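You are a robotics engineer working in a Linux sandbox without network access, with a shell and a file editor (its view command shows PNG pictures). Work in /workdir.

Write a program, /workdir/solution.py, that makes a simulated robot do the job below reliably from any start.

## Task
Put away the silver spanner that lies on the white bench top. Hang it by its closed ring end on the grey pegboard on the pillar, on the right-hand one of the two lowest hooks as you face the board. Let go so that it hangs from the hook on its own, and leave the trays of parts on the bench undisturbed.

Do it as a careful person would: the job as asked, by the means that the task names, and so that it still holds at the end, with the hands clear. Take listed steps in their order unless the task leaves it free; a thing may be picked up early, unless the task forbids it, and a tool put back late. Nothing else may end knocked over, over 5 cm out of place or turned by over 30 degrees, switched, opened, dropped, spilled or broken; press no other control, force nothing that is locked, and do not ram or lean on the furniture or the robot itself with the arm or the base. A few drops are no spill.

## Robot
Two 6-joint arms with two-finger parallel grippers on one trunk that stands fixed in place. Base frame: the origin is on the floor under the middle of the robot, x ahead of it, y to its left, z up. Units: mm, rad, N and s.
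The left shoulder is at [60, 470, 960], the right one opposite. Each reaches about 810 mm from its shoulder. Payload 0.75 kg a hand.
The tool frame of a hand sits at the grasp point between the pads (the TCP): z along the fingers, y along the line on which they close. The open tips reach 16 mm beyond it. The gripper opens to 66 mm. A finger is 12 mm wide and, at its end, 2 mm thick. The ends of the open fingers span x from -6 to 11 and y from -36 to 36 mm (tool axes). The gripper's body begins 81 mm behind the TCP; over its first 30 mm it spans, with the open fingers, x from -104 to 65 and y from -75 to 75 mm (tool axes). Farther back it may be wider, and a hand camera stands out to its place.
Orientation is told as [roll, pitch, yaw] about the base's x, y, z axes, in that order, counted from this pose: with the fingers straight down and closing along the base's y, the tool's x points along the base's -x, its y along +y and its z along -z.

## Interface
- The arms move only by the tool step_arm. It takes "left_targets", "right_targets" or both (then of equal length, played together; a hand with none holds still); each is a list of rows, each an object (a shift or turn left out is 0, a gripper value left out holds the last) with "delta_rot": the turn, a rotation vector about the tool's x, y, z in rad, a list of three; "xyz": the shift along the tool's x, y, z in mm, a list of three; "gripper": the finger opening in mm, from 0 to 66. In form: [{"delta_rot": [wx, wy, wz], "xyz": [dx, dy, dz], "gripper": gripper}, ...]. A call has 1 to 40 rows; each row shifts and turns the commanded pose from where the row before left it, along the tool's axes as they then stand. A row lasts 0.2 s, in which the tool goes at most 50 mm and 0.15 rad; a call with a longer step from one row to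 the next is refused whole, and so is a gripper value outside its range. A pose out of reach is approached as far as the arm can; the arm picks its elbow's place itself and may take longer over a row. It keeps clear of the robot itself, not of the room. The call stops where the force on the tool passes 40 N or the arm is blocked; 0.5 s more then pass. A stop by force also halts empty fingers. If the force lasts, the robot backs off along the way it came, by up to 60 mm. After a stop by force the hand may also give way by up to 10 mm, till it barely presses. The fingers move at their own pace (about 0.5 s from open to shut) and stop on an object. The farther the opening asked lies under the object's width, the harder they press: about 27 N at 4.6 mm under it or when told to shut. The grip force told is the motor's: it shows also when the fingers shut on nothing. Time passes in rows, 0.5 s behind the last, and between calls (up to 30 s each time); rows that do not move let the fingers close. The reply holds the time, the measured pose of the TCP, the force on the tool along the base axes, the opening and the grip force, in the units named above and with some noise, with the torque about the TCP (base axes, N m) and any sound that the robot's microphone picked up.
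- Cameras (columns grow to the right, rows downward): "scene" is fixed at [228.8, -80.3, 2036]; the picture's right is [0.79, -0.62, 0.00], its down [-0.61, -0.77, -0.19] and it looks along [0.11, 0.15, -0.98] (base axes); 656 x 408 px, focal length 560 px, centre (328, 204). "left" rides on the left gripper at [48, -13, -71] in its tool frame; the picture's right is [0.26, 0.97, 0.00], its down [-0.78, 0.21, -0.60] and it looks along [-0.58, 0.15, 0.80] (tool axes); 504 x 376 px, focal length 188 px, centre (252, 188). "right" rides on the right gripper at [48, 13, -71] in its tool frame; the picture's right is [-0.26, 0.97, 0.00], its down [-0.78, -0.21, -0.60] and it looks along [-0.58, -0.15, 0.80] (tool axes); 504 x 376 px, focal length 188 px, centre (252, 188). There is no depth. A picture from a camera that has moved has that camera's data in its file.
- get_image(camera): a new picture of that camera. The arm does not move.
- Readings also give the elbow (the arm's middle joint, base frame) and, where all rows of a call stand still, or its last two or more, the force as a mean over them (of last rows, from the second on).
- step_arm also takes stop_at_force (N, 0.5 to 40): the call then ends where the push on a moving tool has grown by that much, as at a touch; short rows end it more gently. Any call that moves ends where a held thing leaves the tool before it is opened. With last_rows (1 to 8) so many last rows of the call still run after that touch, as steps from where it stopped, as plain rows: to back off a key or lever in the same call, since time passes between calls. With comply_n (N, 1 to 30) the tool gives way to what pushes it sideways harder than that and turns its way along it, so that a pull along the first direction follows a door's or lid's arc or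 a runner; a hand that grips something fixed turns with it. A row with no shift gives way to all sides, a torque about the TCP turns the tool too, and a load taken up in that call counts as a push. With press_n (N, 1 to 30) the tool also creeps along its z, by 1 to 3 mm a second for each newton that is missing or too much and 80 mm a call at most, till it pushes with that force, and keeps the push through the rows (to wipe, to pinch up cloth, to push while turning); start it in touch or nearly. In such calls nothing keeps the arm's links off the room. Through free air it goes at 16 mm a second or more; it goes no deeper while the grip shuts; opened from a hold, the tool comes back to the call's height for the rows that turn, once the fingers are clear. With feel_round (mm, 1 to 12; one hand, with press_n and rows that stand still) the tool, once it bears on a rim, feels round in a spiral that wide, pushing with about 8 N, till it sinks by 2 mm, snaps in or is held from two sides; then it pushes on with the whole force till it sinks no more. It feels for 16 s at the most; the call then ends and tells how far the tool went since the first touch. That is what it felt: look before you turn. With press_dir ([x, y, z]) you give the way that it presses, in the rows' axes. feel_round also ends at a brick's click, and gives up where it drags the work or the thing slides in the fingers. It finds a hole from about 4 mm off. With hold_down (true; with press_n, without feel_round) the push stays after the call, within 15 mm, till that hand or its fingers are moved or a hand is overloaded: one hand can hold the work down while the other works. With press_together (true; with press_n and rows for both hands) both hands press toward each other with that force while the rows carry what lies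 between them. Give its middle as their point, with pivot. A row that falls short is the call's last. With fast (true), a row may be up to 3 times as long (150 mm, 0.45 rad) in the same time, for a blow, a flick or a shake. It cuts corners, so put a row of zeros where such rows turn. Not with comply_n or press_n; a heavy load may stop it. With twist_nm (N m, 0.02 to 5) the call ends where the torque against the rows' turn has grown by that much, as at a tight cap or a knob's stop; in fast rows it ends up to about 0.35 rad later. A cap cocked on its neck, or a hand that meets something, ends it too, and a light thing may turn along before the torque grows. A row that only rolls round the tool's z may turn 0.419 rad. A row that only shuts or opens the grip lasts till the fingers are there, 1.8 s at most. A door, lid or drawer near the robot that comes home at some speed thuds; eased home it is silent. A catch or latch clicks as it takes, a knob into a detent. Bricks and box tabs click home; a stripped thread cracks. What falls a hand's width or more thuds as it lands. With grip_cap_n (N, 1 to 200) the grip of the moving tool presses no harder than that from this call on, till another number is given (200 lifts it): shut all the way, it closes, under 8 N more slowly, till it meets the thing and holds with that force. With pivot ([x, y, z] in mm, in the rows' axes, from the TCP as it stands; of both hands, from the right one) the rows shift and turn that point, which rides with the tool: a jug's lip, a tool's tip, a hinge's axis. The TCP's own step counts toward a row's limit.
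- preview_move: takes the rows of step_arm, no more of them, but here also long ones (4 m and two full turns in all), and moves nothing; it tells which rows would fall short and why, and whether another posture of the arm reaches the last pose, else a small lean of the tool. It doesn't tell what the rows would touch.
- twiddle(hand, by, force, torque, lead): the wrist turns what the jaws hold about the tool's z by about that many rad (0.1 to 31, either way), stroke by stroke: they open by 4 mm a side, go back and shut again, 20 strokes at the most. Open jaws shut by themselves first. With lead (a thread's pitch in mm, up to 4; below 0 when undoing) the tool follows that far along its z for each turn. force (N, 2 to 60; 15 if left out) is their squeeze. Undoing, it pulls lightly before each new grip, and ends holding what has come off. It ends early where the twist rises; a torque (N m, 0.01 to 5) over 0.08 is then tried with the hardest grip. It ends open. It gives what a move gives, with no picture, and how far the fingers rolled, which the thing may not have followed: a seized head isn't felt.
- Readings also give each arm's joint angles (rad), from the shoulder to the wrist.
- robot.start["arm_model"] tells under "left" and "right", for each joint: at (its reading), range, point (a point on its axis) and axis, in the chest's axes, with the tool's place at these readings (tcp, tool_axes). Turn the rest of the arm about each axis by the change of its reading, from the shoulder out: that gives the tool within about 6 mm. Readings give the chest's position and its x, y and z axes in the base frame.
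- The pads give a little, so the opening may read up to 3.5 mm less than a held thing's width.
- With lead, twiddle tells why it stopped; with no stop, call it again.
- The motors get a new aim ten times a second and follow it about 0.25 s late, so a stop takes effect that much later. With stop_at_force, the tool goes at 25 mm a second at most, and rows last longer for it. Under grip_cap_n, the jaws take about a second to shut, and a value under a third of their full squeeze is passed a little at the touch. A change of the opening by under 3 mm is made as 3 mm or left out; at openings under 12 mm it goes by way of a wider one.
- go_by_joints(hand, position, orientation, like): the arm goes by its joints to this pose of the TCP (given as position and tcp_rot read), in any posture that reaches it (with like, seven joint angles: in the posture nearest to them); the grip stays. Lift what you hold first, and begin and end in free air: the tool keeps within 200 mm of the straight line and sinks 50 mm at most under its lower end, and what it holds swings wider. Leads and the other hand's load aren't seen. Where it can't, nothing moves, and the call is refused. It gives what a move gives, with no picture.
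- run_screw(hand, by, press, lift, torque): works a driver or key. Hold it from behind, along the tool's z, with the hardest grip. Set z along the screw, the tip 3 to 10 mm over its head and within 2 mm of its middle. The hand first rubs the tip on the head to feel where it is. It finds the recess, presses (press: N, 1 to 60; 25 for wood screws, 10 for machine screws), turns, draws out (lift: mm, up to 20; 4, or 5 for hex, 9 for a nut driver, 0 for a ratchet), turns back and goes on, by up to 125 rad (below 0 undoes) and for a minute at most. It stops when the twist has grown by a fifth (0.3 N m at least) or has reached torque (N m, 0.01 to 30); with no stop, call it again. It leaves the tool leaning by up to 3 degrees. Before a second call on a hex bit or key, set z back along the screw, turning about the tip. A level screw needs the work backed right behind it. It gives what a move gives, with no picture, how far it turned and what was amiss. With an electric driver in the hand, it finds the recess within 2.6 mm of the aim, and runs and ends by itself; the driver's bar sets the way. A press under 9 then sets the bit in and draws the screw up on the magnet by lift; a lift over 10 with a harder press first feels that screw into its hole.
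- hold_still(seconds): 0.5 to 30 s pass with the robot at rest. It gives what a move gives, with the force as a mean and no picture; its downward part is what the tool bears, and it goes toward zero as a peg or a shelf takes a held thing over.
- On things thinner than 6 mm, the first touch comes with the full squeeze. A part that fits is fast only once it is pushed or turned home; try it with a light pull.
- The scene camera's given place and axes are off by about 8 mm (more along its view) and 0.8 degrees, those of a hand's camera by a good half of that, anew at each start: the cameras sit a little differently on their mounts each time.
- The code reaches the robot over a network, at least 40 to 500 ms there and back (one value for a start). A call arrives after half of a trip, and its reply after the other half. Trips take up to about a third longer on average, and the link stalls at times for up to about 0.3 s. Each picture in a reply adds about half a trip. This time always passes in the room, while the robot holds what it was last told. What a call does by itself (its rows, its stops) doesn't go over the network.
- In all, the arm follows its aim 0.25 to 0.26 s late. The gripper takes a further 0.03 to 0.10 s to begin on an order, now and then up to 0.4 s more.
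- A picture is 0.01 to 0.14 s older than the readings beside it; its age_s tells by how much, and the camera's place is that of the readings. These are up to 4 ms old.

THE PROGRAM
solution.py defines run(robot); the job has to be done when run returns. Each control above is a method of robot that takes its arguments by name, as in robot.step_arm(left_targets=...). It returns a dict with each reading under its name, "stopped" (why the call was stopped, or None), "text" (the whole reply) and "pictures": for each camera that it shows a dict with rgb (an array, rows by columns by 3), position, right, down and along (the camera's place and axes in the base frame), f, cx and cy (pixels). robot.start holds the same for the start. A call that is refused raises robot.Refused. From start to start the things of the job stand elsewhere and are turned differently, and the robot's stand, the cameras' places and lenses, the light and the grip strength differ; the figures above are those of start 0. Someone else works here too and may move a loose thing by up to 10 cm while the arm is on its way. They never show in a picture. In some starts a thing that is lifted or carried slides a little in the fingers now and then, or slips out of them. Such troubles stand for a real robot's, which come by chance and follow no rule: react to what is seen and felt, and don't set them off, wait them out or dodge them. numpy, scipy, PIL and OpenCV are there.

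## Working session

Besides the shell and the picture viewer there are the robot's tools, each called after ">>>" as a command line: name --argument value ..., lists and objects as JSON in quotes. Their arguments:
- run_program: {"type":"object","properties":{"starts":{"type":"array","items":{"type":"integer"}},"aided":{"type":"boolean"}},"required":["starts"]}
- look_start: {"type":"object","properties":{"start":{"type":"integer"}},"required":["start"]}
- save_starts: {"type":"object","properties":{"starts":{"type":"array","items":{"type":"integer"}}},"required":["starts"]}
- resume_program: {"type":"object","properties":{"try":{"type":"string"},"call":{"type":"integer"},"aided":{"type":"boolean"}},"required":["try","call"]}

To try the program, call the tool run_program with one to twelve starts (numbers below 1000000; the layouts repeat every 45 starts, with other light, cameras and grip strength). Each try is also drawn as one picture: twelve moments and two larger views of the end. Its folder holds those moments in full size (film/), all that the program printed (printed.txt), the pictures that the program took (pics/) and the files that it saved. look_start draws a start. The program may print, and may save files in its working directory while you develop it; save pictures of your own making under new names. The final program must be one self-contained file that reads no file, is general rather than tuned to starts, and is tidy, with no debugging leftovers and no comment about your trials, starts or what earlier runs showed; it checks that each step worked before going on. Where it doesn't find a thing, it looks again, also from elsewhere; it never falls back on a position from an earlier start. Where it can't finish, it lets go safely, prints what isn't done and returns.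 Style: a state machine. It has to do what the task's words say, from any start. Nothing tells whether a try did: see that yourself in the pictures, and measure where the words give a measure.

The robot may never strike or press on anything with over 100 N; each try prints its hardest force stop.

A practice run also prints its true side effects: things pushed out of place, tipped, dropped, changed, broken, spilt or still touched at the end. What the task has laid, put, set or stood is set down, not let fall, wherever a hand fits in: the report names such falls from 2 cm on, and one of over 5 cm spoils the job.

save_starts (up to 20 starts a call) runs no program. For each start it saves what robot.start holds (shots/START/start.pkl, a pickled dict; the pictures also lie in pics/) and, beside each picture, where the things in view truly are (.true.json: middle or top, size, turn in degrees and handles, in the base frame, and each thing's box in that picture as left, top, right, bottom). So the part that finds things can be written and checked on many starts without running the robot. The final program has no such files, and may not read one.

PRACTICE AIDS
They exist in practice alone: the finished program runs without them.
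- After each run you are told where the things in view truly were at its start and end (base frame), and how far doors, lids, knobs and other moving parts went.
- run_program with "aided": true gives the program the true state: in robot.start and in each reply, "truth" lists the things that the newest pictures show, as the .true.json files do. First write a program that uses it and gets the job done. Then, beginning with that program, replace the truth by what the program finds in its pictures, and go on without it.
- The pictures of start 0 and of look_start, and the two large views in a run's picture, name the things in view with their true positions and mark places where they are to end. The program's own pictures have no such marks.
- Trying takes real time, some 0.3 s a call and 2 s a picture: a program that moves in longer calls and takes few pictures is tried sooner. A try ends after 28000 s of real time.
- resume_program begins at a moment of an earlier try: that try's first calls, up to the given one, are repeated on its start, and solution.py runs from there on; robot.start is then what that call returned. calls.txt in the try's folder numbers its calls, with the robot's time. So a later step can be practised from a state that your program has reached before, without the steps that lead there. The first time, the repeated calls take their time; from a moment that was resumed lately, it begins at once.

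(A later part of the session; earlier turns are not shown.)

```bash
cd /workdir && ls && wc -l src/*.py && cat src/p0_head.py src/p4_arm.py
```

```text
bak
dev
pics
runs
shots
solution.py
src
start0
tools_a.py
tools_b.py
tools_c.py
v
   97 src/p0_head.py
  105 src/p1_vision.py
  151 src/p2_spanner.py
  123 src/p3_board.py
  217 src/p4_arm.py
  159 src/p5_room.py
  563 src/p6_job.py
 1415 total
"""Hang the spanner from the bench on the lower right hook of the pegboard.

The right hand picks the spanner up and passes it to the left hand, which holds it so that its
camera looks through the ring. The board's holes tell that camera where the hook is.
Units: mm, rad, N. Rotation matrices hold a frame's axes as columns.
"""
import contextlib
import itertools
from collections import Counter, namedtuple

import cv2
import numpy as np
from scipy import ndimage
from scipy.linalg import block_diag
from scipy.optimize import least_squares, minimize
from scipy.sparse.csgraph import dijkstra
from scipy.spatial import cKDTree
from scipy.spatial.distance import cdist
from scipy.spatial.transform import Rotation

X, Y, Z = np.eye(3)
DEG = np.pi / 180


# ---------------------------------------------------------------- geometry

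def norm(v):
    return float(np.linalg.norm(v))


def unit(v):
    return np.asarray(v, float) / norm(v)


def turn(vector):
    return cv2.Rodrigues(np.asarray(vector, float))[0]


def turn_vector(R):
    return Rotation.from_matrix(R).as_rotvec()


def frame(z, x):
    """Axes with this z, and x as near to the given one as may be."""
    z = unit(z)
    x = unit(x - z * np.dot(x, z))
    return np.column_stack([x, np.cross(z, x), z])


class Pose:
    """A place and axes; `a @ b` chains poses, `a @ points` carries points."""

    def __init__(self, p, R=np.eye(3)):
        self.p, self.R = np.array(p, float), np.array(R, float)

    def __matmul__(self, other):
        if isinstance(other, Pose):
            return Pose(self.p + self.R @ other.p, self.R @ other.R)
        return self.p + np.asarray(other, float) @ self.R.T

    def inverse(self):
        return Pose(-self.R.T @ self.p, self.R.T)

    def shifted(self, by):
        return Pose(self.p + by, self.R)

    def toward(self, other, share):
        w = turn_vector(self.R.T @ other.R)
        return Pose(self.p + share * (other.p - self.p), self.R @ turn(share * w))

    def angle_to(self, other):
        return norm(turn_vector(self.R.T @ other.R))

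    def gap(self, other, lever):
        """Shift and turn from another pose to this one, the turn as a way at the end of a lever."""
        return np.r_[self.p - other.p, lever * turn_vector(self.R @ other.R.T)]

    def nudged(self, by, lever):
        """Shifted and turned along its own axes, the turn given as a way at the end of a lever."""
        return self @ Pose(by[:3], turn(by[3:] / lever))


def turned(vector):
    return Pose([0, 0, 0], turn(vector))


FINGERS_DOWN = np.diag([-1.0, 1.0, -1.0])


def from_rpy(rpy):
    return Rotation.from_euler("xyz", rpy).as_matrix() @ FINGERS_DOWN


def to_rpy(R):
    return Rotation.from_matrix(R @ FINGERS_DOWN).as_euler("xyz")


# ---------------------------------------------------------------- the arms

class Trouble(Exception):
    """A step did not work out."""


class FellShort(Trouble):
    """An arm did not follow its rows to their end."""


# Balls (x, y, z, radius) that cover a hand, in its tool frame.
HAND_BALLS = np.array([[4, 28, 5, 12], [4, -28, 5, 12], [0, 38, -40, 25], [0, -38, -40, 25], [0, 50, -95, 28],
                       [0, -50, -95, 28], [50, 0, -90, 28], [-72, 0, -110, 34], [0, 0, -140, 48], [0, 0, -200, 52]])


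class Arm:
    """One arm: its kinematics, its camera, and moves that allow for the friction in its joints.

    Joint angles are as the motors read them; the true ones differ by `offsets`. A joint comes to
    rest a little off its command, by an amount that depends on the way it last turned. Both
    amounts are learned from the readings and taken off the following commands.
    """
    MOVING = [0, 1, 3, 4, 5, 6]

    def __init__(self, robot, hand):
        self.robot, self.hand = robot, hand
        model = robot.start["arm_model"][hand]
        point, at = np.array(model["point"]), model["at"]
        self.side = np.sign(model["axis"][0][2])
        self.shoulder = point[1] + robot.start["chest position"]
        self.upper = turn(-Y * at[1]) @ turn(-Z * self.side * at[0]) @ (point[3] - point[1]) * [1, 0, 1]
        self.fore = norm(point[5] - point[3])
        self.reach = norm(model["tcp"] - point[5])
        self.low, self.high = np.array(model["range"])[self.MOVING].T
        self.offsets = np.zeros(6)
        self.lag_up = np.array([-4, 0, -10, -6, -5, -4]) / 1000
        self.lag_down = np.array([4, 40, 10, 6, 8, 4]) / 1000
        self.load, self.partner = None, None
        self.read(robot.start)
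        self.command, self.aim = self.chain(self.q)[1], self.q
        picture = robot.start["pictures"][hand]
        self.mount = true_mount(View(picture), self.command.inverse() @ camera_of(picture))

    def chain(self, angles):
        """The elbow's place and the tool's pose."""
        R = turn(Z * self.side * angles[0]) @ turn(Y * angles[1])
        elbow = self.shoulder + R @ self.upper
        R = R @ turn(Y * angles[2])
        wrist = elbow + R[:, 2] * self.fore
        R = R @ turn(Z * self.side * angles[3]) @ turn(Y * angles[4]) @ turn(Z * self.side * angles[5])
        return elbow, Pose(wrist + R[:, 2] * self.reach, R)

    def forward(self, q):
        return self.chain(q + self.offsets)[1]

    @property
    def pose(self):
        return self.forward(self.q)

    def postures(self, pose):
        """All joint angles within the limits that give a pose."""
        w = pose.p - pose.R[:, 2] * self.reach - self.shoulder
        upper = norm(self.upper)
        bend = (w @ w - upper ** 2 - self.fore ** 2) / (2 * upper * self.fore)
        if abs(bend) >= 1:
            return []
        bend, crank = np.arccos(bend), np.arctan2(self.upper[0], self.upper[2])
        swing = np.arctan2(w[1], w[0])
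        lift = (np.arctan2(norm(w[:2]), w[2]) - crank
                - np.arctan2(self.fore * np.sin(bend), upper + self.fore * np.cos(bend)))
        W = (turn(Z * swing) @ turn(Y * (lift + bend + crank))).T @ pose.R
        found = [np.array([self.side * swing, lift, bend + crank,
                           self.side * np.arctan2(s * W[1, 2], s * W[0, 2]),
                           s * np.arccos(np.clip(W[2, 2], -1, 1)),
                           self.side * np.arctan2(s * W[2, 1], -s * W[2, 0])]) - self.offsets for s in (1, -1)]
        return [q for q in found if self.leeway(q) > 0.04]

    def leeway(self, q):
        """How far the nearest joint is from its limit."""
        return float(np.minimum(q - self.low, self.high - q).min())

    def strain(self, q):
        """How awkward a posture is: a stretched elbow, a straight wrist, a joint near its limit."""
        return (np.maximum(0, [(1.15 - q[2]) / 0.1, (0.4 - abs(q[4])) / 0.15, (0.4 - self.leeway(q)) / 0.15]) ** 2).sum()

    def balls(self, q):
        """Middles and radii of balls that cover the arm, from the upper arm to the hand and what that holds."""
        elbow, tool = self.chain(q + self.offsets)
        wrist = tool.p - tool.R[:, 2] * self.reach
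        middles = [(self.shoulder + elbow) / 2, *np.linspace(elbow, wrist, 5)[:4], *(tool @ HAND_BALLS[:, :3])]
        radii = [45, 55, 45, 40, 45, *HAND_BALLS[:, 3]]
        if self.load:
            middles += list(tool @ self.load @ np.outer([-76, -40, 40, 74], X))
            radii += [15] * 4
        return np.array(middles), np.array(radii)

    def own_clearance(self, q, middles, radii):
        """How far the hand keeps from the arm's base and upper arm, and the wrist from above the shoulder."""
        own = np.array([self.shoulder - 50 * Z, self.shoulder, (self.shoulder + middles[0]) / 2, middles[0]])
        gaps = cdist(middles[5:], own) - radii[5:, None] - [85, 65, 45, 45]
        ahead = (turn(Y * q[1]) @ self.upper)[0] + self.fore * np.sin(q[1] + q[2])
        return min(gaps.min(), ahead - 45)

    def read(self, reply):
        """Take the readings; the joint angles are fitted to the tool's pose, which is read more steadily."""
        pose = Pose(reply[self.hand + "_position"], from_rpy(reply[self.hand + "_tcp_rot"]))
        near = np.array(reply[self.hand + "_joint angles"])[self.MOVING]
        self.q = least_squares(lambda q: np.r_[self.chain(q)[1].gap(pose, 200), 10 * (q - near)], near).x
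        self.width = reply[self.hand + "_gripper_width"]

    def look(self):
        return View(self.robot.get_image(camera=self.hand)["pictures"][self.hand], self.pose @ self.mount)

    def looking(self, eye, target, up, dip):
        """The tool's pose with its camera at `eye` and the target some degrees under the line of the fingers."""
        R = frame(target - eye, up) @ turn(Y * dip * DEG)
        return Pose(eye - R @ self.mount.p, R)

    def settle(self):
        """Make the present pose the commanded one, from which the next rows count."""
        self.command, self.aim = self.chain(self.q)[1], self.q
        with contextlib.suppress(self.robot.Refused):
            self.read(self.robot.go_by_joints(hand=self.hand, position=self.command.p.tolist(),
                                              orientation=to_rpy(self.command.R).tolist(),
                                              like=np.insert(self.q, 2, 0).tolist()))

    def send(self, rows):
        for first in range(0, len(rows), 40):
            try:
                reply = self.robot.step_arm(**{self.hand + "_targets": rows[first:first + 40]})
            except self.robot.Refused as why:
                self.settle()
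                raise Trouble(f"a move of the {self.hand} arm was refused: {why}")
            self.read(reply)
            self.partner.read(reply)
            if reply["stopped"]:
                self.settle()
                raise Trouble(f"the {self.hand} arm was {reply['stopped']}")
            if f"{self.hand} hand out of reach" in reply["text"]:
                break
        else:
            if norm(self.chain(self.q)[1].gap(self.command, 300)) < 65:
                return
        self.settle()
        raise FellShort(f"the {self.hand} arm fell short of its aim")

    def follow(self, path, learn=True):
        """Run through a list of joint angles, one to a row."""
        rows, last, lag = [], self.q, np.clip(self.q - self.aim, self.lag_up, self.lag_down)
        way = np.zeros(6)
        for q, ahead in zip(path, path[1:] + path[-1:]):
            moves = np.abs(ahead - last) > 0.0015
            way = np.where(moves, np.sign(ahead - last), way)
            lag = np.where(moves, np.where(way > 0, self.lag_up, self.lag_down), lag)
            last = np.where(moves, q, last)
            self.aim = np.clip(q - lag, self.low + 0.01, self.high - 0.01)
            goal, begin = self.chain(self.aim)[1], self.command
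            parts = int(max(norm(goal.p - begin.p) / 48, begin.angle_to(goal) / 0.145)) + 1
            for part in range(1, parts + 1):
                reached = begin.toward(goal, part / parts)
                step = self.command.inverse() @ reached
                rows.append({"xyz": step.p.tolist(), "delta_rot": turn_vector(step.R).tolist()})
                self.command = reached
        before = self.q
        self.send(rows + [{}])
        if learn and np.abs(self.q - path[-1]).max() < 0.1:
            miss = np.clip(self.q - path[-1], -0.03, 0.03) * (way != 0)
            moved = np.abs(self.q - before) > 0.02
            self.lag_up += miss * np.where(way > 0, 1, 0.3 * moved)
            self.lag_down += miss * np.where(way < 0, 1, 0.3 * moved)
            self.lag_up = np.minimum(self.lag_up, self.lag_down)

    @staticmethod
    def eased(rows):
        """Shares of the way for a move that begins and ends gently."""
        rows = int(np.ceil(rows * 1.5)) + 1
        return (1 - np.cos(np.pi * np.arange(1, rows + 1) / rows)) / 2

    def swing(self, goal, speed=38):
        """Go to these joint angles, turning all joints together; the speed is in mm a row."""
        way = [self.forward(q) for q in np.linspace(self.q, goal, 9)]
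        length = sum(max(norm(b.p - a.p), 300 * a.angle_to(b)) for a, b in zip(way, way[1:]))
        length = max(length, 200 * np.abs(goal - self.q).max())
        self.follow([self.q + (goal - self.q) * share for share in self.eased(length / speed)])
        if np.abs(self.q - goal).max() > 0.15:
            raise FellShort(f"the {self.hand} arm came to another posture")

    def trace(self, poses, q):
        """Joint angles through a list of poses without a jump from q on, or None."""
        path = [q]
        for pose in poses:
            near = [q for q in self.postures(pose) if np.abs(q - path[-1]).max() < 0.7]
            if not near:
                return None
            path += near
        return path[1:]

    def move(self, goal, speed=25, within=None, learn=True):
        """Go straight to a pose; with `within`, correct until the reading is that near to it."""
        for _ in range(4):
            here = self.pose
            length = max(norm(goal.p - here.p), 300 * here.angle_to(goal))
            path = self.trace([here.toward(goal, share) for share in self.eased(length / speed)], self.q)
            if path is None:
                raise Trouble(f"the {self.hand} arm cannot go straight to {goal.p.round()}")
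            self.follow(path, learn)
            if within is None or norm(goal.p - self.pose.p) < within:
                break

    def ease_off(self):
        """Stop pressing on what the hand touches."""
        self.follow([self.q], learn=False)

    def grip(self, width):
        self.send([{"gripper": float(width)}, {}, {}])
```

```bash
cd /workdir && cat src/p6_job.py | head -520
```

```text
# ---------------------------------------------------------------- the job

# On a flat top the fingertips get only a shallow hold of the shaft. So the right hand slides the spanner till its
# open end sticks out over the bench's edge, and takes it there, deep between the pads.
BALANCE = 7 * X
STAGING, INSET = 45, 17    # how far inside the edge the balance is put: first to turn it, then for good
TIPS = Pose([4.5, 0, 16.5])

# The left hand takes it from the other face, nearer the ring.
LEFT_GRASP = Pose([-33, 0, 0], frame(Z, -X) @ turn(Y * 22 * DEG))
EMPTY_WIDTH, WIDEST_HOLD = 3.0, 17.0

# The ring's way on to the hook: its middle, and by how many degrees its bore points down.
UP_TIP, ALONG_ROD = unit(HOOK[3] - HOOK[2]), unit(HOOK[1] - HOOK[2])
THREADING = [(HOOK[3] + 42 * UP_TIP - 20 * X, 50), (HOOK[3] + 36 * UP_TIP, 54), (HOOK[3] + 23 * UP_TIP, 54),
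             (HOOK[3] + 11 * UP_TIP, 54), (HOOK[3] + 3 * UP_TIP, 54), (HOOK[3] - 4 * UP_TIP, 54),
             (HOOK[3] - 11 * UP_TIP, 48), (HOOK[2] + 4 * UP_TIP, 38), (HOOK[2] + UP_TIP + 1.5 * ALONG_ROD, 27),
             (HOOK[2] + 6 * ALONG_ROD, 17), (HOOK[2] + 16 * ALONG_ROD, 8), (HOOK[2] + 33 * ALONG_ROD, 2)]
OVER_TIP, ON_WIRE = 3, 6    # the last stage before the ring meets the wire, and the first at which it would stay
SEAT = THREADING[-1][0] - 3.4 * Z
PATIENCE = 6    # troubles in any one state
UNFIT = 30      # the cost from which a posture is too awkward to try


def upright(ring, pitch, slant):
    """The spanner's pose with its ring uppermost and its bore toward the board, pitched down.

    A slant swings the hand that holds it round to the left.
    """
    R = turn(-Z * slant * DEG) @ turn(Y * pitch * DEG) @ turn(X * slant * pitch / 35 * DEG) @ frame(X, -Z)
    return Pose(ring, R) @ Pose(-RING)


def tips_on(point, heading, lean, roll=0):
    """The tool's pose with its fingertips on a point, the camera's side leaning toward a heading."""
    R = frame(-Z, heading) @ turn(-Y * lean * DEG) @ turn(X * roll * DEG)
    return Pose(point + 4.5 * np.sin(lean * DEG) * Z, R) @ TIPS.inverse()


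class Job:
    """A state machine: each state does one step, checks it, and returns the next state."""

    def __init__(self, robot):
        self.left, self.right = Arm(robot, "left"), Arm(robot, "right")
        self.left.partner, self.right.partner = self.right, self.left
        self.room = Room([self.left, self.right])
        self.hook = None     # the pose of the hook's root, as the left hand last saw it
        self.lying = None    # the spanner's pose, as it was last seen lying
        self.inset = None    # how far inside the bench's edge its balance then was
        self.stage = None    # how far the left hand has come along THREADING
        self.slant = 0       # by how many degrees it comes from the left
        self.moves, self.troubles, self.hung = Counter(), Counter(), False

    def run(self):
        state = self.find_board
        while state and self.troubles["recover"] + self.troubles["give_up"] <= PATIENCE:
            try:
                state = state()
            except Trouble as trouble:
                print(f"Trouble in {state.__name__}: {trouble}.")
                self.troubles[state.__name__] += 1
                state = self.recover
        print("The spanner hangs on the hook." if self.hung else "Not done: the spanner is not seen to hang on the hook.")

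    # ---- states

    def find_board(self):
        """The right hand finds the board, and is calibrated by it."""
        self.left.settle()
        self.right.settle()
        for eye in ([50, -90, 1230], [20, -130, 1330], [60, -30, 1150]):
            if self.view_board(self.right, np.array(eye), np.array([420, 130, 1200]), 0):
                break
        else:
            raise Trouble("the pegboard is not to be seen")
        for eye, roll in (([-270, -110, 200], -25), ([-230, -130, 120], 25)):
            self.view_board(self.right, self.room.corner + eye, self.room.corner + [0, 75, 190], roll)
        return self.find_hook

    def find_hook(self):
        """The left hand looks at the board from several sides, till the hook is plain to see."""
        self.park(self.right)
        room, seen = self.room, 0
        for eye, roll in (([-270, 250, 200], 0), ([-240, 180, 140], -25), ([-230, 130, 290], 20),
                          ([-200, 200, 240], 0), ([-190, 20, 190], 0), ([-200, 120, 130], 20)):
            seen += self.view_board(self.left, room.corner + eye, room.corner + [0, 75, 190], roll)
            if seen >= 3:
                root = find_hook([s.view for s in room.sightings], np.vstack([s.holes for s in room.sightings]))
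                if root is not None:
                    self.hook = Pose(room.corner + root)
                    return self.find_spanner
        raise Trouble("the hook is not to be seen")

    def find_spanner(self):
        """The right hand takes a close look at whatever may be the spanner."""
        self.park(self.left)
        self.right.grip(66)
        for guess in self.sightings_of_spanner():
            view = self.overlook(guess.p, 235, guess.R[:, 0])
            fits = find_lying(view, guess.p, 120, 1.25, 2) if view else []
            if fits and fits[0].score > 0.36:
                self.lying = fits[0].pose
                self.inset = FAR if self.on_trunk() else self.see_inset(view)
                shift, angle = self.way_to_edge()
                sticks_out = shift[0] > -8 and abs(shift[1]) < 30 and abs(angle) < 25 * DEG
                return self.pick_up if sticks_out or self.on_trunk() else self.slide_to_edge
        self.lying = None
        raise Trouble("the spanner is not to be seen")

    def slide_to_edge(self):
        """Pinch the spanner, slide it toward the bench's edge, and turn its open end outward."""
        arm = self.right
        cost, pinch, above = self.plan_touch(arm, self.pinches())
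        if cost > 7 and self.moves["pull"] < 4 and self.plan_touch(arm, self.rakes())[0] < min(cost, UNFIT):
            return self.pull_closer
        if cost > UNFIT or self.moves["slide"] > 12:
            raise Trouble("the spanner cannot be brought to the bench's edge")
        self.moves["slide"] += 1
        self.take(pinch, above, self.touch_down)
        shift, angle = self.way_to_edge()
        if norm(shift) > 50 or abs(angle) > 40 * DEG:
            shift += (STAGING - INSET) * X
        arm.follow(self.plan_slide(shift, angle), learn=False)
        self.lying = Pose(self.lying.p + shift, frame(Z, -X))
        arm.ease_off()
        arm.grip(48)
        arm.move(arm.pose.shifted(35 * Z), speed=10, learn=False)
        return self.find_spanner

    def pull_closer(self):
        """Rake a spanner that lies far off and crosswise toward the robot, with both fingertips."""
        arm, (heading, way) = self.right, self.way_to_pull()
        _, begin, above = self.plan_touch(arm, self.rakes())
        self.moves["pull"] += 1
        self.room.travel(arm, above)
        arm.move(begin.shifted(25 * Z), speed=10, within=3)
        self.touch_down(arm, begin, 17)
        arm.ease_off()
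        arm.move(arm.pose.shifted((way + 12) * heading - 3 * Z), speed=8, learn=False)
        arm.move(arm.pose.shifted(25 * Z - 8 * heading), speed=8, learn=False)
        self.lying = self.lying.shifted(way * heading)
        return self.find_spanner

    def pick_up(self):
        arm = self.right
        cost, grasp, above = self.plan_touch(arm, self.pinches() if self.on_trunk() else self.deep_grasps())
        if cost > UNFIT:
            raise Trouble("the spanner lies out of reach")
        self.take(grasp, above, self.touch_down if self.on_trunk() else self.lower)
        held = arm.pose.inverse() @ self.lying
        along = (held.inverse() @ TIPS.p) * X
        between_pads = frame(held.R[:, 2] * [1, 0, 1], held.R[:, 0] * [1, 0, 1])
        arm.load = Pose((held @ along) * [1, 0, 1], between_pads) @ Pose(-along)
        arm.move(arm.pose.shifted(32 * Z), speed=8)
        self.room.go_to_best(arm, self.lifts())
        self.check_hold(arm)
        return self.hand_over

    def hand_over(self):
        """The left hand takes the spanner, steering by its camera; then the right lets go."""
        left, right = self.left, self.right
        offered, waiting = self.plan_meeting()
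        left.grip(48)
        self.room.travel(left, waiting)
        self.room.travel(right, offered)
        left.move(self.see_offered(22, range(-40, 21, 10)) @ LEFT_GRASP @ Pose(-45 * Z), speed=12, within=4)
        left.move(self.see_offered(15) @ LEFT_GRASP, speed=12, within=4)
        for _ in range(3):
            grasp = self.see_offered(10) @ LEFT_GRASP
            if norm(grasp.p - left.pose.p) < 3.5:
                break
            left.move(grasp, speed=8)
        self.shut(left)
        left.load, right.load = left.pose.inverse() @ right.pose @ right.load, None
        right.grip(40)
        self.draw_back(right, 80)
        self.check_hold(left)
        return self.go_to_hook

    def go_to_hook(self):
        self.park(self.right)
        self.see_held(self.left.look())
        self.slant, begin = self.plan_threading()
        self.room.travel(self.left, begin)
        self.stage = 0
        return self.thread

    def thread(self):
        """Lead the ring over the hook's tip and along its rod, checking each stage by the camera.

        An aim is bettered by coming the same way again, since the joints have play.
        """
        self.see_ring()
        self.lead_ring(1)
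        self.lead_ring(2)
        for _ in range(6):
            if norm(np.cross(self.lead_ring(OVER_TIP), UP_TIP)) < 2:
                break
            self.left.move(self.tool_for(*THREADING[OVER_TIP - 1]), speed=7)
        else:
            raise Trouble("the ring does not come in line with the hook's tip")
        for stage in range(OVER_TIP + 1, len(THREADING)):
            miss = self.lead_ring(stage)
            if norm(miss) > 8 or stage <= ON_WIRE and miss @ UP_TIP > 5.5:
                raise Trouble("the ring has caught on the hook")
        return self.lower_on_rod

    def lower_on_rod(self):
        self.left.move(self.tool_for(SEAT - 5 * Z, THREADING[-1][1]), speed=4, learn=False)
        if off_wire(self.see_ring()) > 6.5:
            raise Trouble("the rod does not bear the ring")
        return self.let_go

    def let_go(self):
        arm = self.left
        arm.ease_off()
        arm.grip(22)
        arm.load = None
        arm.grip(60)
        return self.check_hanging

    def check_hanging(self):
        """Take the hand away and see that the spanner hangs on the rod by its ring."""
        arm = self.left
        self.stage, released = None, arm.pose
        for away in ([0, 0, -50], [0, 0, -85], [10, -35, -85], [10, 35, -85]):
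            arm.move(released @ Pose(away), speed=15)
            view = arm.look()
            self.see_board(view)
            fit = best_of(find_held(view, self.hook @ upright(SEAT, 0, self.slant), 25))
            hanging = self.hook.inverse() @ fit.pose
            if fit.score > 0.35 and off_wire(hanging @ RING) < BORE_RADIUS + 2 and hanging.R[2, 0] < -0.9:
                self.hung = True
                arm.move(released @ Pose(-100 * Z))
                return None
        raise Trouble("the spanner is not on the hook")

    def recover(self):
        """Get the hands free after a trouble, and go on from where the spanner is."""
        left, right = self.left, self.right
        for arm in (left, right):
            if arm.load:
                arm.grip(0)
            if arm.width < EMPTY_WIDTH:
                arm.load = None
            if not arm.load and arm.width < 45:
                arm.grip(48)
        if self.stage is not None and (self.stage > ON_WIRE or not left.load):
            return self.let_go
        while self.stage is not None:
            left.move(self.tool_for(*THREADING[self.stage]), speed=8, learn=False)
            self.stage = self.stage - 1 if self.stage else None
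        if norm(left.pose.p - right.pose.p) < 120:
            self.draw_back(right if left.load else left, 80)
        if self.room.clearance(right, right.q, other_arm=False) < 25 and right.pose.R[2, 2] < -0.5:
            right.move(self.raised(right, right.pose, 40), speed=12)
        if self.hung or max(self.troubles.values()) > PATIENCE:
            return self.give_up
        if self.hook is None:
            return self.find_board
        return self.go_to_hook if left.load else self.hand_over if right.load else self.find_spanner

    def give_up(self):
        """Lay the spanner down, if a hand still holds it: the right on the bench, the left on the trunk."""
        for arm in (self.left, self.right):
            if arm.load:
                x, y, _ = self.room.corner
                place = [x + 110, y - 380, BENCH_TOP] if arm is self.right else [60, 170, TRUNK_TOP]
                level = frame(-np.sign(arm.load.R[2, 2]) * Z, X) @ arm.load.R.T
                _, pose, above = self.plan_touch(arm, [
                    (Pose(place, turn(Z * heading * DEG) @ level) @ TIPS.inverse(), 0)
                    for heading in range(0, 360, 20)])
                if pose is None:
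                    raise Trouble("there is no place to lay the spanner down")
                self.room.travel(arm, above)
                with contextlib.suppress(Trouble):
                    self.touch_down(arm, pose, 23)
                arm.ease_off()
                arm.load = None
                arm.grip(48)
                arm.move(self.raised(arm, arm.pose, 70))
        return None

    # ---- looking

    def view_board(self, arm, eye, target, roll):
        rolled = turned(Z * roll * DEG)
        self.room.go_to_best(arm, [(arm.looking(eye + aside * Y, target, Z, 14) @ rolled, (aside / 40) ** 2)
                                   for aside in range(-80, 81, 40)])
        return self.room.sight_board(arm)

    def overlook(self, target, distance, along=None):
        """A view down on a point, with a direction running between the fingers; None if there is no way to it.

        After a vain search, it is taken from another side.
        """
        arm, choices, aslant = self.right, [], 15 * (self.troubles["find_spanner"] % 3)
        inward = unit((arm.shoulder - target) * [1, 1, 0])
        for tilt, swing in itertools.product(np.arange(0, 60, 5), (-30, 0, 30)):
            side = turn(Z * swing * DEG) @ inward
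            eye = target + distance * (np.cos(tilt * DEG) * Z + np.sin(tilt * DEG) * side)
            drawback = ((tilt - aslant) / 25) ** 2 + (swing / 30) ** 2
            choices += [(arm.looking(eye, target, up, 14 if along is None else 21), drawback)
                        for up in ([side] if along is None else [along, -along])]
        if self.room.best_posture(arm, choices) is None:
            return None
        self.room.go_to_best(arm, choices)
        return arm.look()

    def sightings_of_spanner(self):
        """Poses where the spanner may lie: where it last lay, then what shows on the bench and on the trunk."""
        if self.lying:
            yield self.lying
        x, y, _ = self.room.corner
        bench, trunk = BENCH_TOP + HALF_HEIGHT, TRUNK_TOP + HALF_HEIGHT
        for place in np.array([[x + 150, y - 260, bench], [x + 150, y - 450, bench], [x + 230, y - 180, bench],
                               [60, -50, trunk], [x + 230, y - 620, bench], [60, -230, trunk]]):
            view = self.overlook(place, 380)
            if view:
                yield from (fit.pose for fit in find_lying(view, place, 300, 2.0, 4) if fit.score > 0.27)

    def on_trunk(self):
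        return self.lying.p[2] > (BENCH_TOP + TRUNK_TOP) / 2

    def see_inset(self, view):
        """How far inside the bench's edge the spanner's balance lies; if it is far, the room's plan will do."""
        balance = self.lying @ (BALANCE - HALF_HEIGHT * Z)
        by_plan = self.room.corner[0] + BENCH_EDGE
        if balance[0] - by_plan > STAGING + 45:
            return balance[0] - by_plan
        edge = find_edge(view, np.r_[by_plan, balance[1:]])
        if edge is None:
            raise Trouble("the bench's edge is not to be seen")
        return balance[0] - edge

    def see_lying(self):
        fit = follow_lying(self.right.look(), self.lying)
        if fit.score < 0.38:
            raise Trouble("the spanner is no longer where it lay")
        self.lying = fit.pose

    def see_offered(self, span, sags=(0,)):
        """The pose of the spanner in the right hand, about whose pads it may have swung, by the left hand's camera."""
        right, view = self.right, self.left.look()
        fits = [fit for sag in sags for fit in find_held(view, right.pose @ turned(Y * sag * DEG) @ right.load, span)]
        fit = best_of(fit for fit in fits if norm((fit.pose.inverse() @ right.pose.p)[1:]) < 22)
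        return self.note_load(right, fit, fit.score > 0.38)

    def see_held(self, view):
        """The pose of the spanner in the left hand."""
        left = self.left
        guess = left.pose @ left.load
        pivot = guess @ (left.load.inverse().p * X)
        fit = best_of(find_held(view, guess, 10, pivot))
        if fit.score < 0.5:
            fit = best_of([fit, *find_held(view, guess, 30, pivot)])
        return self.note_load(left, fit, min(fit.score, fit.ring) > 0.33)

    def note_load(self, holder, fit, plain):
        self.check_hold(holder)
        if not plain:
            raise Trouble(f"the spanner is not to be seen in the {holder.hand} hand")
        holder.load = holder.pose.inverse() @ fit.pose
        return fit.pose

    def see_board(self, view):
        """Correct the hook's pose by the board's holes in a view of the left hand; tells whether they showed."""
        fit = find_holes(view)
        if fit is None:
            return False
        board = view.camera @ fit[0].inverse()
        hook = board @ Pose(np.round((board.inverse() @ self.hook.p) / PITCH) * [0, PITCH, PITCH])
        if norm(hook.gap(self.hook, 100)) > 18:
            return False
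        self.hook = hook
        return True

    def see_ring(self):
        """Where the ring of the spanner in the left hand is, from the hook's root."""
        view = self.left.look()
        if not self.see_board(view) and self.stage <= OVER_TIP:
            raise Trouble("the board's holes do not show")
        return self.hook.inverse() @ self.see_held(view) @ RING

    # ---- planning

    def way_to_edge(self):
        """The shift and turn that bring the spanner to the bench's edge, clear of the pillar and in easy reach."""
        (x, y, _), shoulder, now = self.room.corner, self.right.shoulder, (self.lying @ BALANCE)[1]
        reach = np.sqrt(max(535 ** 2 - (x + BENCH_EDGE + STAGING - shoulder[0]) ** 2, 80 ** 2))
        then = min(max(now, y - 480), y - 240, shoulder[1] + reach)
        return np.array([INSET - self.inset, then - now, 0]), np.arctan2(self.lying.R[1, 0], -self.lying.R[0, 0])

    def way_to_pull(self):
        """The way across the spanner toward the robot, and how far it can go so and still lie well within the edge."""
        across = self.lying.R[:, 1] * np.sign(self.lying.R[:, 1] @ (self.right.shoulder - self.lying.p))
        return across, min((self.inset - STAGING - 30 * abs(self.lying.R[0, 0])) / max(-across[0], 0.2), 120)

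    def rakes(self):
        """Poses with the right fingertips beyond the spanner, each with its drawback; none if it has no room."""
        heading, way = self.way_to_pull()
        return [(tips_on(self.lying @ [along, 0, -HALF_HEIGHT] - beyond * heading, turn(Z * skew * DEG) @ heading, lean),
                 (lean / 40) ** 2 + (skew / 12) ** 2 + (along / 25) ** 2 + 60 / beyond - 2)
                for along in range(-50, 51, 25) for beyond in (32, 20) for skew in (-20, -10, 0, 10, 20)
                for lean in range(15, 53, 6) if way > 25]

    def pinches(self):
        """Poses with the right fingertips astride the spanner's balance and within the edge, each with its drawback."""
        inward = self.lying.R[:, 1] * np.sign(self.lying.R[0, 1])
        spot = self.lying @ (BALANCE - HALF_HEIGHT * Z) + inward * np.clip(8 + 26 * inward[0] - self.inset, 0, 12)
        return [(tips_on(spot, turn(Z * skew * DEG) @ self.lying.R[:, 0] * end, lean, roll),
                 (skew / 12) ** 2 + (lean / 20) ** 2 + (roll / 4) ** 2)
                for end in (1, -1) for skew in range(-20, 21, 5) for lean in range(0, 46, 5) for roll in (-4, -2, 0, 2, 4)]

    def deep_grasps(self):
        """Poses with the right pads on the shaft, just clear of the bench's edge."""
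        spot = self.lying @ (BALANCE + (max(self.inset, 10) + 17) / -self.lying.R[0, 0] * X)
        return [(tips_on(spot - 14 * Z, self.lying.R[:, 0] * end, 0), (1 - end) / 2) for end in (1, -1)]

    def lifts(self):
        """Poses in which the right hand holds the spanner clear of the top that it lay on, and well over that top."""
        here = self.right.pose
        x = 60 if self.on_trunk() else self.room.corner[0] + BENCH_EDGE + 55
        return [(Pose([x - short, here.p[1], here.p[2] + 50], turn(-Y * lean * DEG) @ here.R), short / 8 + lean / 30)
                for short in range(0, 81, 20) for lean in range(0, 41, 10)]

    def plan_slide(self, shift, angle):
        """Joint angles that draw the right fingertips over the bench, upright at the end, and then turn them.

        The ring is thicker than the shaft. Where it may have to come back over the edge, it is lifted clear for that.
        """
        arm, inward = self.right, max(shift[0], 0) * X
        begin = arm.pose.shifted(-3 * Z) @ TIPS
        upright = Pose(begin.p + shift - inward - 4.5 * abs(begin.R[2, 0]) * Z, frame(-Z, begin.R[:, 0]))
        rows = max(norm(shift) / 8, begin.angle_to(upright) / 0.04)
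        drawing = [begin.toward(upright, share) for share in arm.eased(rows)]
        for angle in (angle, angle - 2 * np.pi * np.sign(angle), angle / 2, 0):
            turning = [Pose(upright.p + inward * share, turn(Z * angle * share) @ upright.R)
                       for share in arm.eased(max(abs(angle) / 0.12, inward[0] / 8))]
            if abs(angle) > 95 * DEG or inward[0] > 6:
                hop = 13 * Z * arm.eased(2)[:, None]
                turning = [*map(upright.shifted, hop), *(pose.shifted(hop[-1]) for pose in turning),
                           *map(turning[-1].shifted, hop[-1] - hop)]
            path = arm.trace([pose @ TIPS.inverse() for pose in drawing + turning], arm.q)
            if path and abs(angle) < 4.5:
                return path
        raise Trouble("the right arm cannot slide the spanner from where it lies")

    def plan_touch(self, arm, choices):
        """Of these (pose, drawback) pairs the best: its cost, its pose, and a posture above it."""
        plans = [(drawback + arm.strain(q) + self.room.cost(arm, above) + 0.1 * norm(q[3::2]) ** 2, pose, above)
                 for pose, drawback in choices for q in arm.postures(pose)
                 for above in arm.trace([self.raised(arm, pose, 60)], q) or []]
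        return min(plans, key=lambda plan: plan[0], default=(np.inf, None, None))

    def plan_meeting(self):
        """Postures over the trunk: the right hand's to offer the spanner, the left hand's to wait before it.

        After a trouble, another of the good pairs is taken.
        """
        left, right, cost, plans = self.left, self.right, self.room.cost, []
        for x, z, yaw, pitch, roll in itertools.product((90, 140), (1100, 1170), (-20, 0, 20), (-20, 0, 20),
                                                        range(0, 360, 30)):
            spanner = Pose([x, 0, z], frame(turn(Z * yaw * DEG) @ turn(X * pitch * DEG) @ -Y, -Z) @ turn(Z * roll * DEG))
            offers = [(cost(right, q, False) + 0.1 * norm(q - right.q) ** 2, q)
                      for q in right.postures(spanner @ right.load.inverse())]
            waits = [(cost(left, q, False) + cost(left, back, False) + 0.1 * norm(back - left.q) ** 2, back)
                     for q in left.postures(spanner @ LEFT_GRASP)
                     for back in left.trace([spanner @ LEFT_GRASP @ Pose(-90 * Z)], q) or []]
            plans += [(a + b, offered, waiting) for a, offered in offers for b, waiting in waits]
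        if not plans:
            raise Trouble("the hands have no place to meet")
        plans.sort(key=lambda plan: plan[0])
        return plans[min(4 * self.troubles["hand_over"], len(plans) - 1)][1:]

    def plan_threading(self):
        """The slant and the first posture that make the threading easiest for the left arm."""
        arm, plans = self.left, []
        for slant in range(0, 21, 4):
            poses = [self.tool_for(ring, pitch, slant) for ring, pitch in THREADING]
            for begin in arm.postures(poses[0]):
                path = arm.trace(poses, begin)
                if path:
                    cost = max(map(arm.strain, path)) + self.room.cost(arm, begin) / 4
                    plans.append((cost + (slant / 10) ** 2, slant, begin))
        if not plans:
            raise Trouble("the left arm cannot reach the hook")
        return min(plans, key=lambda plan: plan[0])[1:]

    def tool_for(self, ring, pitch, slant=None):
        """The left tool's pose that brings the ring to a place given from the hook's root."""
        return self.hook @ upright(ring, pitch, self.slant if slant is None else slant) @ self.left.load.inverse()

    @staticmethod
    def raised(arm, pose, height):
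        """A pose higher up and, if it is far out, nearer to the shoulder."""
        inward = (arm.shoulder - pose.p) * [1, 1, 0]
        return pose.shifted(height * (Z + unit(inward) * np.clip((norm(inward) - 400) / 400, 0, 0.5)))

    # ---- moving

    def take(self, pose, above, descend):
        """Bring the right fingers astride the lying spanner, steering by the camera, and shut them."""
        arm, hold = self.right, self.lying.inverse() @ pose
        arm.grip(52)
        self.room.travel(arm, above)
        self.see_lying()
        arm.move((self.lying @ hold).shifted(26 * Z), speed=10, within=3)
        self.see_lying()
        descend(arm, self.lying @ hold)
        self.see_lying()
        if norm((self.lying @ hold).p - arm.pose.p) > 12:
            raise Trouble("the fingers have not come down astride the spanner")
        self.shut(arm)

    def lead_ring(self, stage):
        """Move the ring to a stage of THREADING, and see by how much it misses that."""
        self.stage = stage
        self.left.move(self.tool_for(*THREADING[stage]), speed=7, learn=stage <= OVER_TIP)
        return self.see_ring() - THREADING[stage][0]
```

```bash
cd /workdir && tail -45 src/p6_job.py; cat src/p5_room.py
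```

```text
        self.left.move(self.tool_for(*THREADING[stage]), speed=7, learn=stage <= OVER_TIP)
        return self.see_ring() - THREADING[stage][0]

    @staticmethod
    def lower(arm, pose):
        arm.move(pose, speed=5, learn=False)
        if arm.pose.p[2] > pose.p[2] + 7:
            raise Trouble("the fingers do not get past the bench's edge")

    @staticmethod
    def touch_down(arm, pose, start=8):
        """Lower the hand in small steps, from a height over a pose, till it stops following and presses lightly."""
        reached = [np.inf, np.inf]
        for height in range(start, -34, -3):
            arm.move(pose.shifted(height * Z), speed=5, learn=False)
            reached.append(arm.pose.p[2] - pose.p[2])
            if reached[-1] > max(height + 6.5, reached[-3] - 2.5):
                arm.move(arm.pose.shifted(-3 * Z), learn=False)
                return
        raise Trouble(f"the {arm.hand} hand finds no ground")

    @staticmethod
    def shut(arm):
        arm.grip(0)
        if not EMPTY_WIDTH < arm.width < WIDEST_HOLD:
            raise Trouble(f"the {arm.hand} hand shut to {arm.width:.0f} mm, not on the shaft")

    @staticmethod
    def draw_back(arm, way):
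        arm.move(arm.pose @ Pose(-way * Z), speed=15)

    @staticmethod
    def check_hold(arm):
        if arm.width < EMPTY_WIDTH:
            raise Trouble(f"the {arm.hand} hand has lost the spanner")

    def park(self, arm):
        """Take a hand out of the other one's way, unless it is out of it already."""
        if arm.pose.p[1] * arm.side > -130:
            self.room.go_to_best(arm, [(Pose([x, -260 * arm.side, 1130], frame(X - down * Z, Z)), down + abs(x - 250) / 100)
                                       for x in (50, 120, 190, 250) for down in (0.5, 1, 2)])


def run(robot):
    Job(robot).run()
# ---------------------------------------------------------------- the room

FAR = 3000.0
BENCH_TOP, TRUNK_TOP = 800.0, 890.0
BENCH_EDGE = 22.0    # about how far the bench begins behind the board's face


def find_edge(view, point):
    """The x at which the white top ends toward the robot, within 40 mm of a point as high; None if it is not plain."""
    offsets = np.arange(-40, 40, 0.5)
    points = point + offsets[:, None, None] * X + np.arange(-70, 71, 4)[:, None] * Y
    grey = np.median(view.brightness(points), axis=1)
    step = np.argmax(grey[6:] - grey[:-6]) + 3
    plain = view.shows(points[step]).mean() > 0.6 and np.median(grey[step:]) > 1.5 * np.median(grey[:step])
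    return point[0] + offsets[step] if plain else None


class Room:
    """Where the board is, how the arms are calibrated by it, and what they must keep clear of."""

    def __init__(self, arms):
        self.arms = arms
        self.sightings = []
        self.corner = None
        self.boxes = self.furniture()

    def furniture(self):
        """Boxes (lowest and highest corner) round the trunk, the mast, the bench and the pillar."""
        boxes = [[[-240, -FAR, 0], [180, FAR, TRUNK_TOP]], [[-175, -45, 0], [-85, 45, FAR]],
                 [[0, -FAR, 0], [FAR, FAR, BENCH_TOP]]]
        if self.corner is None:
            return np.array(boxes + [[[190, -120, 0], [FAR, 380, FAR]]])
        beside_board = [[[-3, -40, -FAR], [FAR, 365, FAR]],     # pillar
                        [[-100, 60, 195], [0, 270, FAR]],       # hooks
                        [[-70, 55, 40], [0, 95, FAR]],          # where the spanner is to hang
                        [[130, -105, 160], [FAR, 0, 320]],      # switches
                        [[275, -FAR, -FAR], [FAR, 0, -180]]]    # trays
        return np.vstack([boxes, np.add(beside_board, self.corner)])

    def clearance(self, arm, q, other_arm=True):
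        middles, radii = arm.balls(q)
        outside = np.maximum(self.boxes[:, 0] - middles[:, None], middles[:, None] - self.boxes[:, 1])
        depth = np.minimum(outside.max(axis=2), 0)
        gaps = [(np.linalg.norm(np.maximum(outside, 0), axis=2) + depth).min(axis=1) - radii]
        for other in self.arms:
            if other_arm and other is not arm:
                others, sizes = other.balls(other.q)
                gaps.append((np.linalg.norm(middles[:, None] - others, axis=2) - sizes).min(axis=1) - radii)
        return min(float(np.min(gaps)), arm.own_clearance(q, middles, radii))

    def route(self, arm, goal):
        """Postures to pass on a way that does not come near anything, by growing a tree from either end."""
        ends = [(q, self.clearance(arm, q) - 4) for q in (arm.q, goal)]
        random, weights = np.random.default_rng(0), np.array([3, 3, 2, 1, 1, 0.6])

        def advance(begin, end):
            """The last posture on a direct swing up to which it is free."""
            way = np.linspace(begin, end, int(np.abs(end - begin).max() / 0.05) + 3)
            for last, q in zip(way, way[1:]):
                if self.clearance(arm, q) < min(22, *(gap + 40 * norm(q - root) for root, gap in ends)):
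                    return last
            return end

        def free(begin, end):
            return advance(begin, end) is end

        def grow(tree, toward):
            """Add a branch to a tree, which is a list of ways from its root."""
            way = min(tree, key=lambda way: norm((way[-1] - toward) * weights))
            q = advance(way[-1], toward)
            if q is toward or norm(q - way[-1]) > 0.15:
                tree.append(way + [q if q is toward else q + 0.2 * (way[-1] - q)])
            return tree[-1]

        if free(arm.q, goal):
            return [goal]
        trees, ways = [[[arm.q]], [[goal]]], []
        for count, spread in enumerate(np.linspace(0.25, 1.0, 3000)):
            via = arm.q + (goal - arm.q) * np.clip(random.uniform(-0.3, 1.3), 0, 1) + spread * random.normal(size=6)
            if arm.leeway(via) > 0.15 and via[2] > 1.1:
                first = grow(trees[count % 2], via)
                second = grow(trees[1 - count % 2], first[-1])
                if second[-1] is first[-1]:
                    ways.append((first + second[-2::-1])[::1 - 2 * (count % 2)])
            if len(ways) == 5:
                break
        if not ways:
            raise Trouble(f"there is no free way for the {arm.hand} arm")
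        way = min(ways, key=lambda way: np.linalg.norm(np.diff(way, axis=0) * weights, axis=1).sum())
        short = [arm.q]
        while way:
            reached = next((i for i in range(len(way) - 1, 0, -1) if free(short[-1], way[i])), 0)
            short, way = short + [way[reached]], way[reached + 1:]
        return short[1:]

    def travel(self, arm, goal):
        for _ in range(4):
            with contextlib.suppress(FellShort):
                for q in self.route(arm, goal):
                    arm.swing(q, speed=25 if arm.load else 38)
                return
        raise Trouble(f"the {arm.hand} arm does not get to its posture")

    def cost(self, arm, q, other_arm=True):
        """How awkward a posture is, and how near it comes to anything."""
        return arm.strain(q) + (max(0, 45 - self.clearance(arm, q, other_arm)) / 8) ** 2

    def best_posture(self, arm, choices):
        """The posture for the best of these (pose, drawback) pairs, or None."""
        found = [(drawback + self.cost(arm, q) + 0.3 * norm(q - arm.q), q) for pose, drawback in choices
                 for q in arm.postures(pose) if self.clearance(arm, q) > 10]
        return min(found, key=lambda pair: pair[0])[1] if found else None

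    def go_to_best(self, arm, choices):
        goal = self.best_posture(arm, choices)
        if goal is None:
            raise Trouble(f"the {arm.hand} arm cannot get to {choices[0][0].p.round()}")
        self.travel(arm, goal)

    def sight_board(self, arm):
        """Look at the board and improve the calibration by it; tells whether it was seen."""
        view = arm.look()
        fit = find_holes(view)
        if fit is None:
            return False
        holes = on_plain_ground(view, *fit)
        shift = np.zeros(3)
        if self.corner is not None:
            shift = np.round((view.camera.p - fit[0].p - self.corner) / PITCH) * [0, PITCH, PITCH]
        view.camera = fit[0].shifted(shift)
        self.sightings.append(Sighting(arm, arm.q, view, holes + shift))
        own = [sighting for sighting in self.sightings if sighting.arm is arm]
        lowest = hole_range(np.vstack([sighting.holes for sighting in own]))[0]
        for sighting in own:
            sighting.view.camera = sighting.view.camera.shifted(-lowest)
            sighting.holes[:] -= lowest
        self.calibrate()
        return True

    def calibrate(self):
        """Fit the board's place and both arms' joint offsets to all sightings."""
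        usual = np.tile([0.7, 0.7, 0.7, 3.0, 1.5, 3.0], 2) * DEG

        def misses(x):
            offsets = dict(zip(self.arms, (x[3:] * usual).reshape(2, 6)))
            gaps = [(arm.chain(q + offsets[arm])[1] @ arm.mount).gap(view.camera.shifted(x[:3]), 180) / 1.5
                    for arm, q, view, _ in self.sightings]
            return np.r_[np.ravel(gaps), x[3:]]

        x = least_squares(misses, np.zeros(15)).x
        self.corner = x[:3]
        for arm, offsets in zip(self.arms, (x[3:] * usual).reshape(2, 6)):
            arm.offsets = offsets
        self.boxes = self.furniture()


Sighting = namedtuple("Sighting", "arm q view holes")
```

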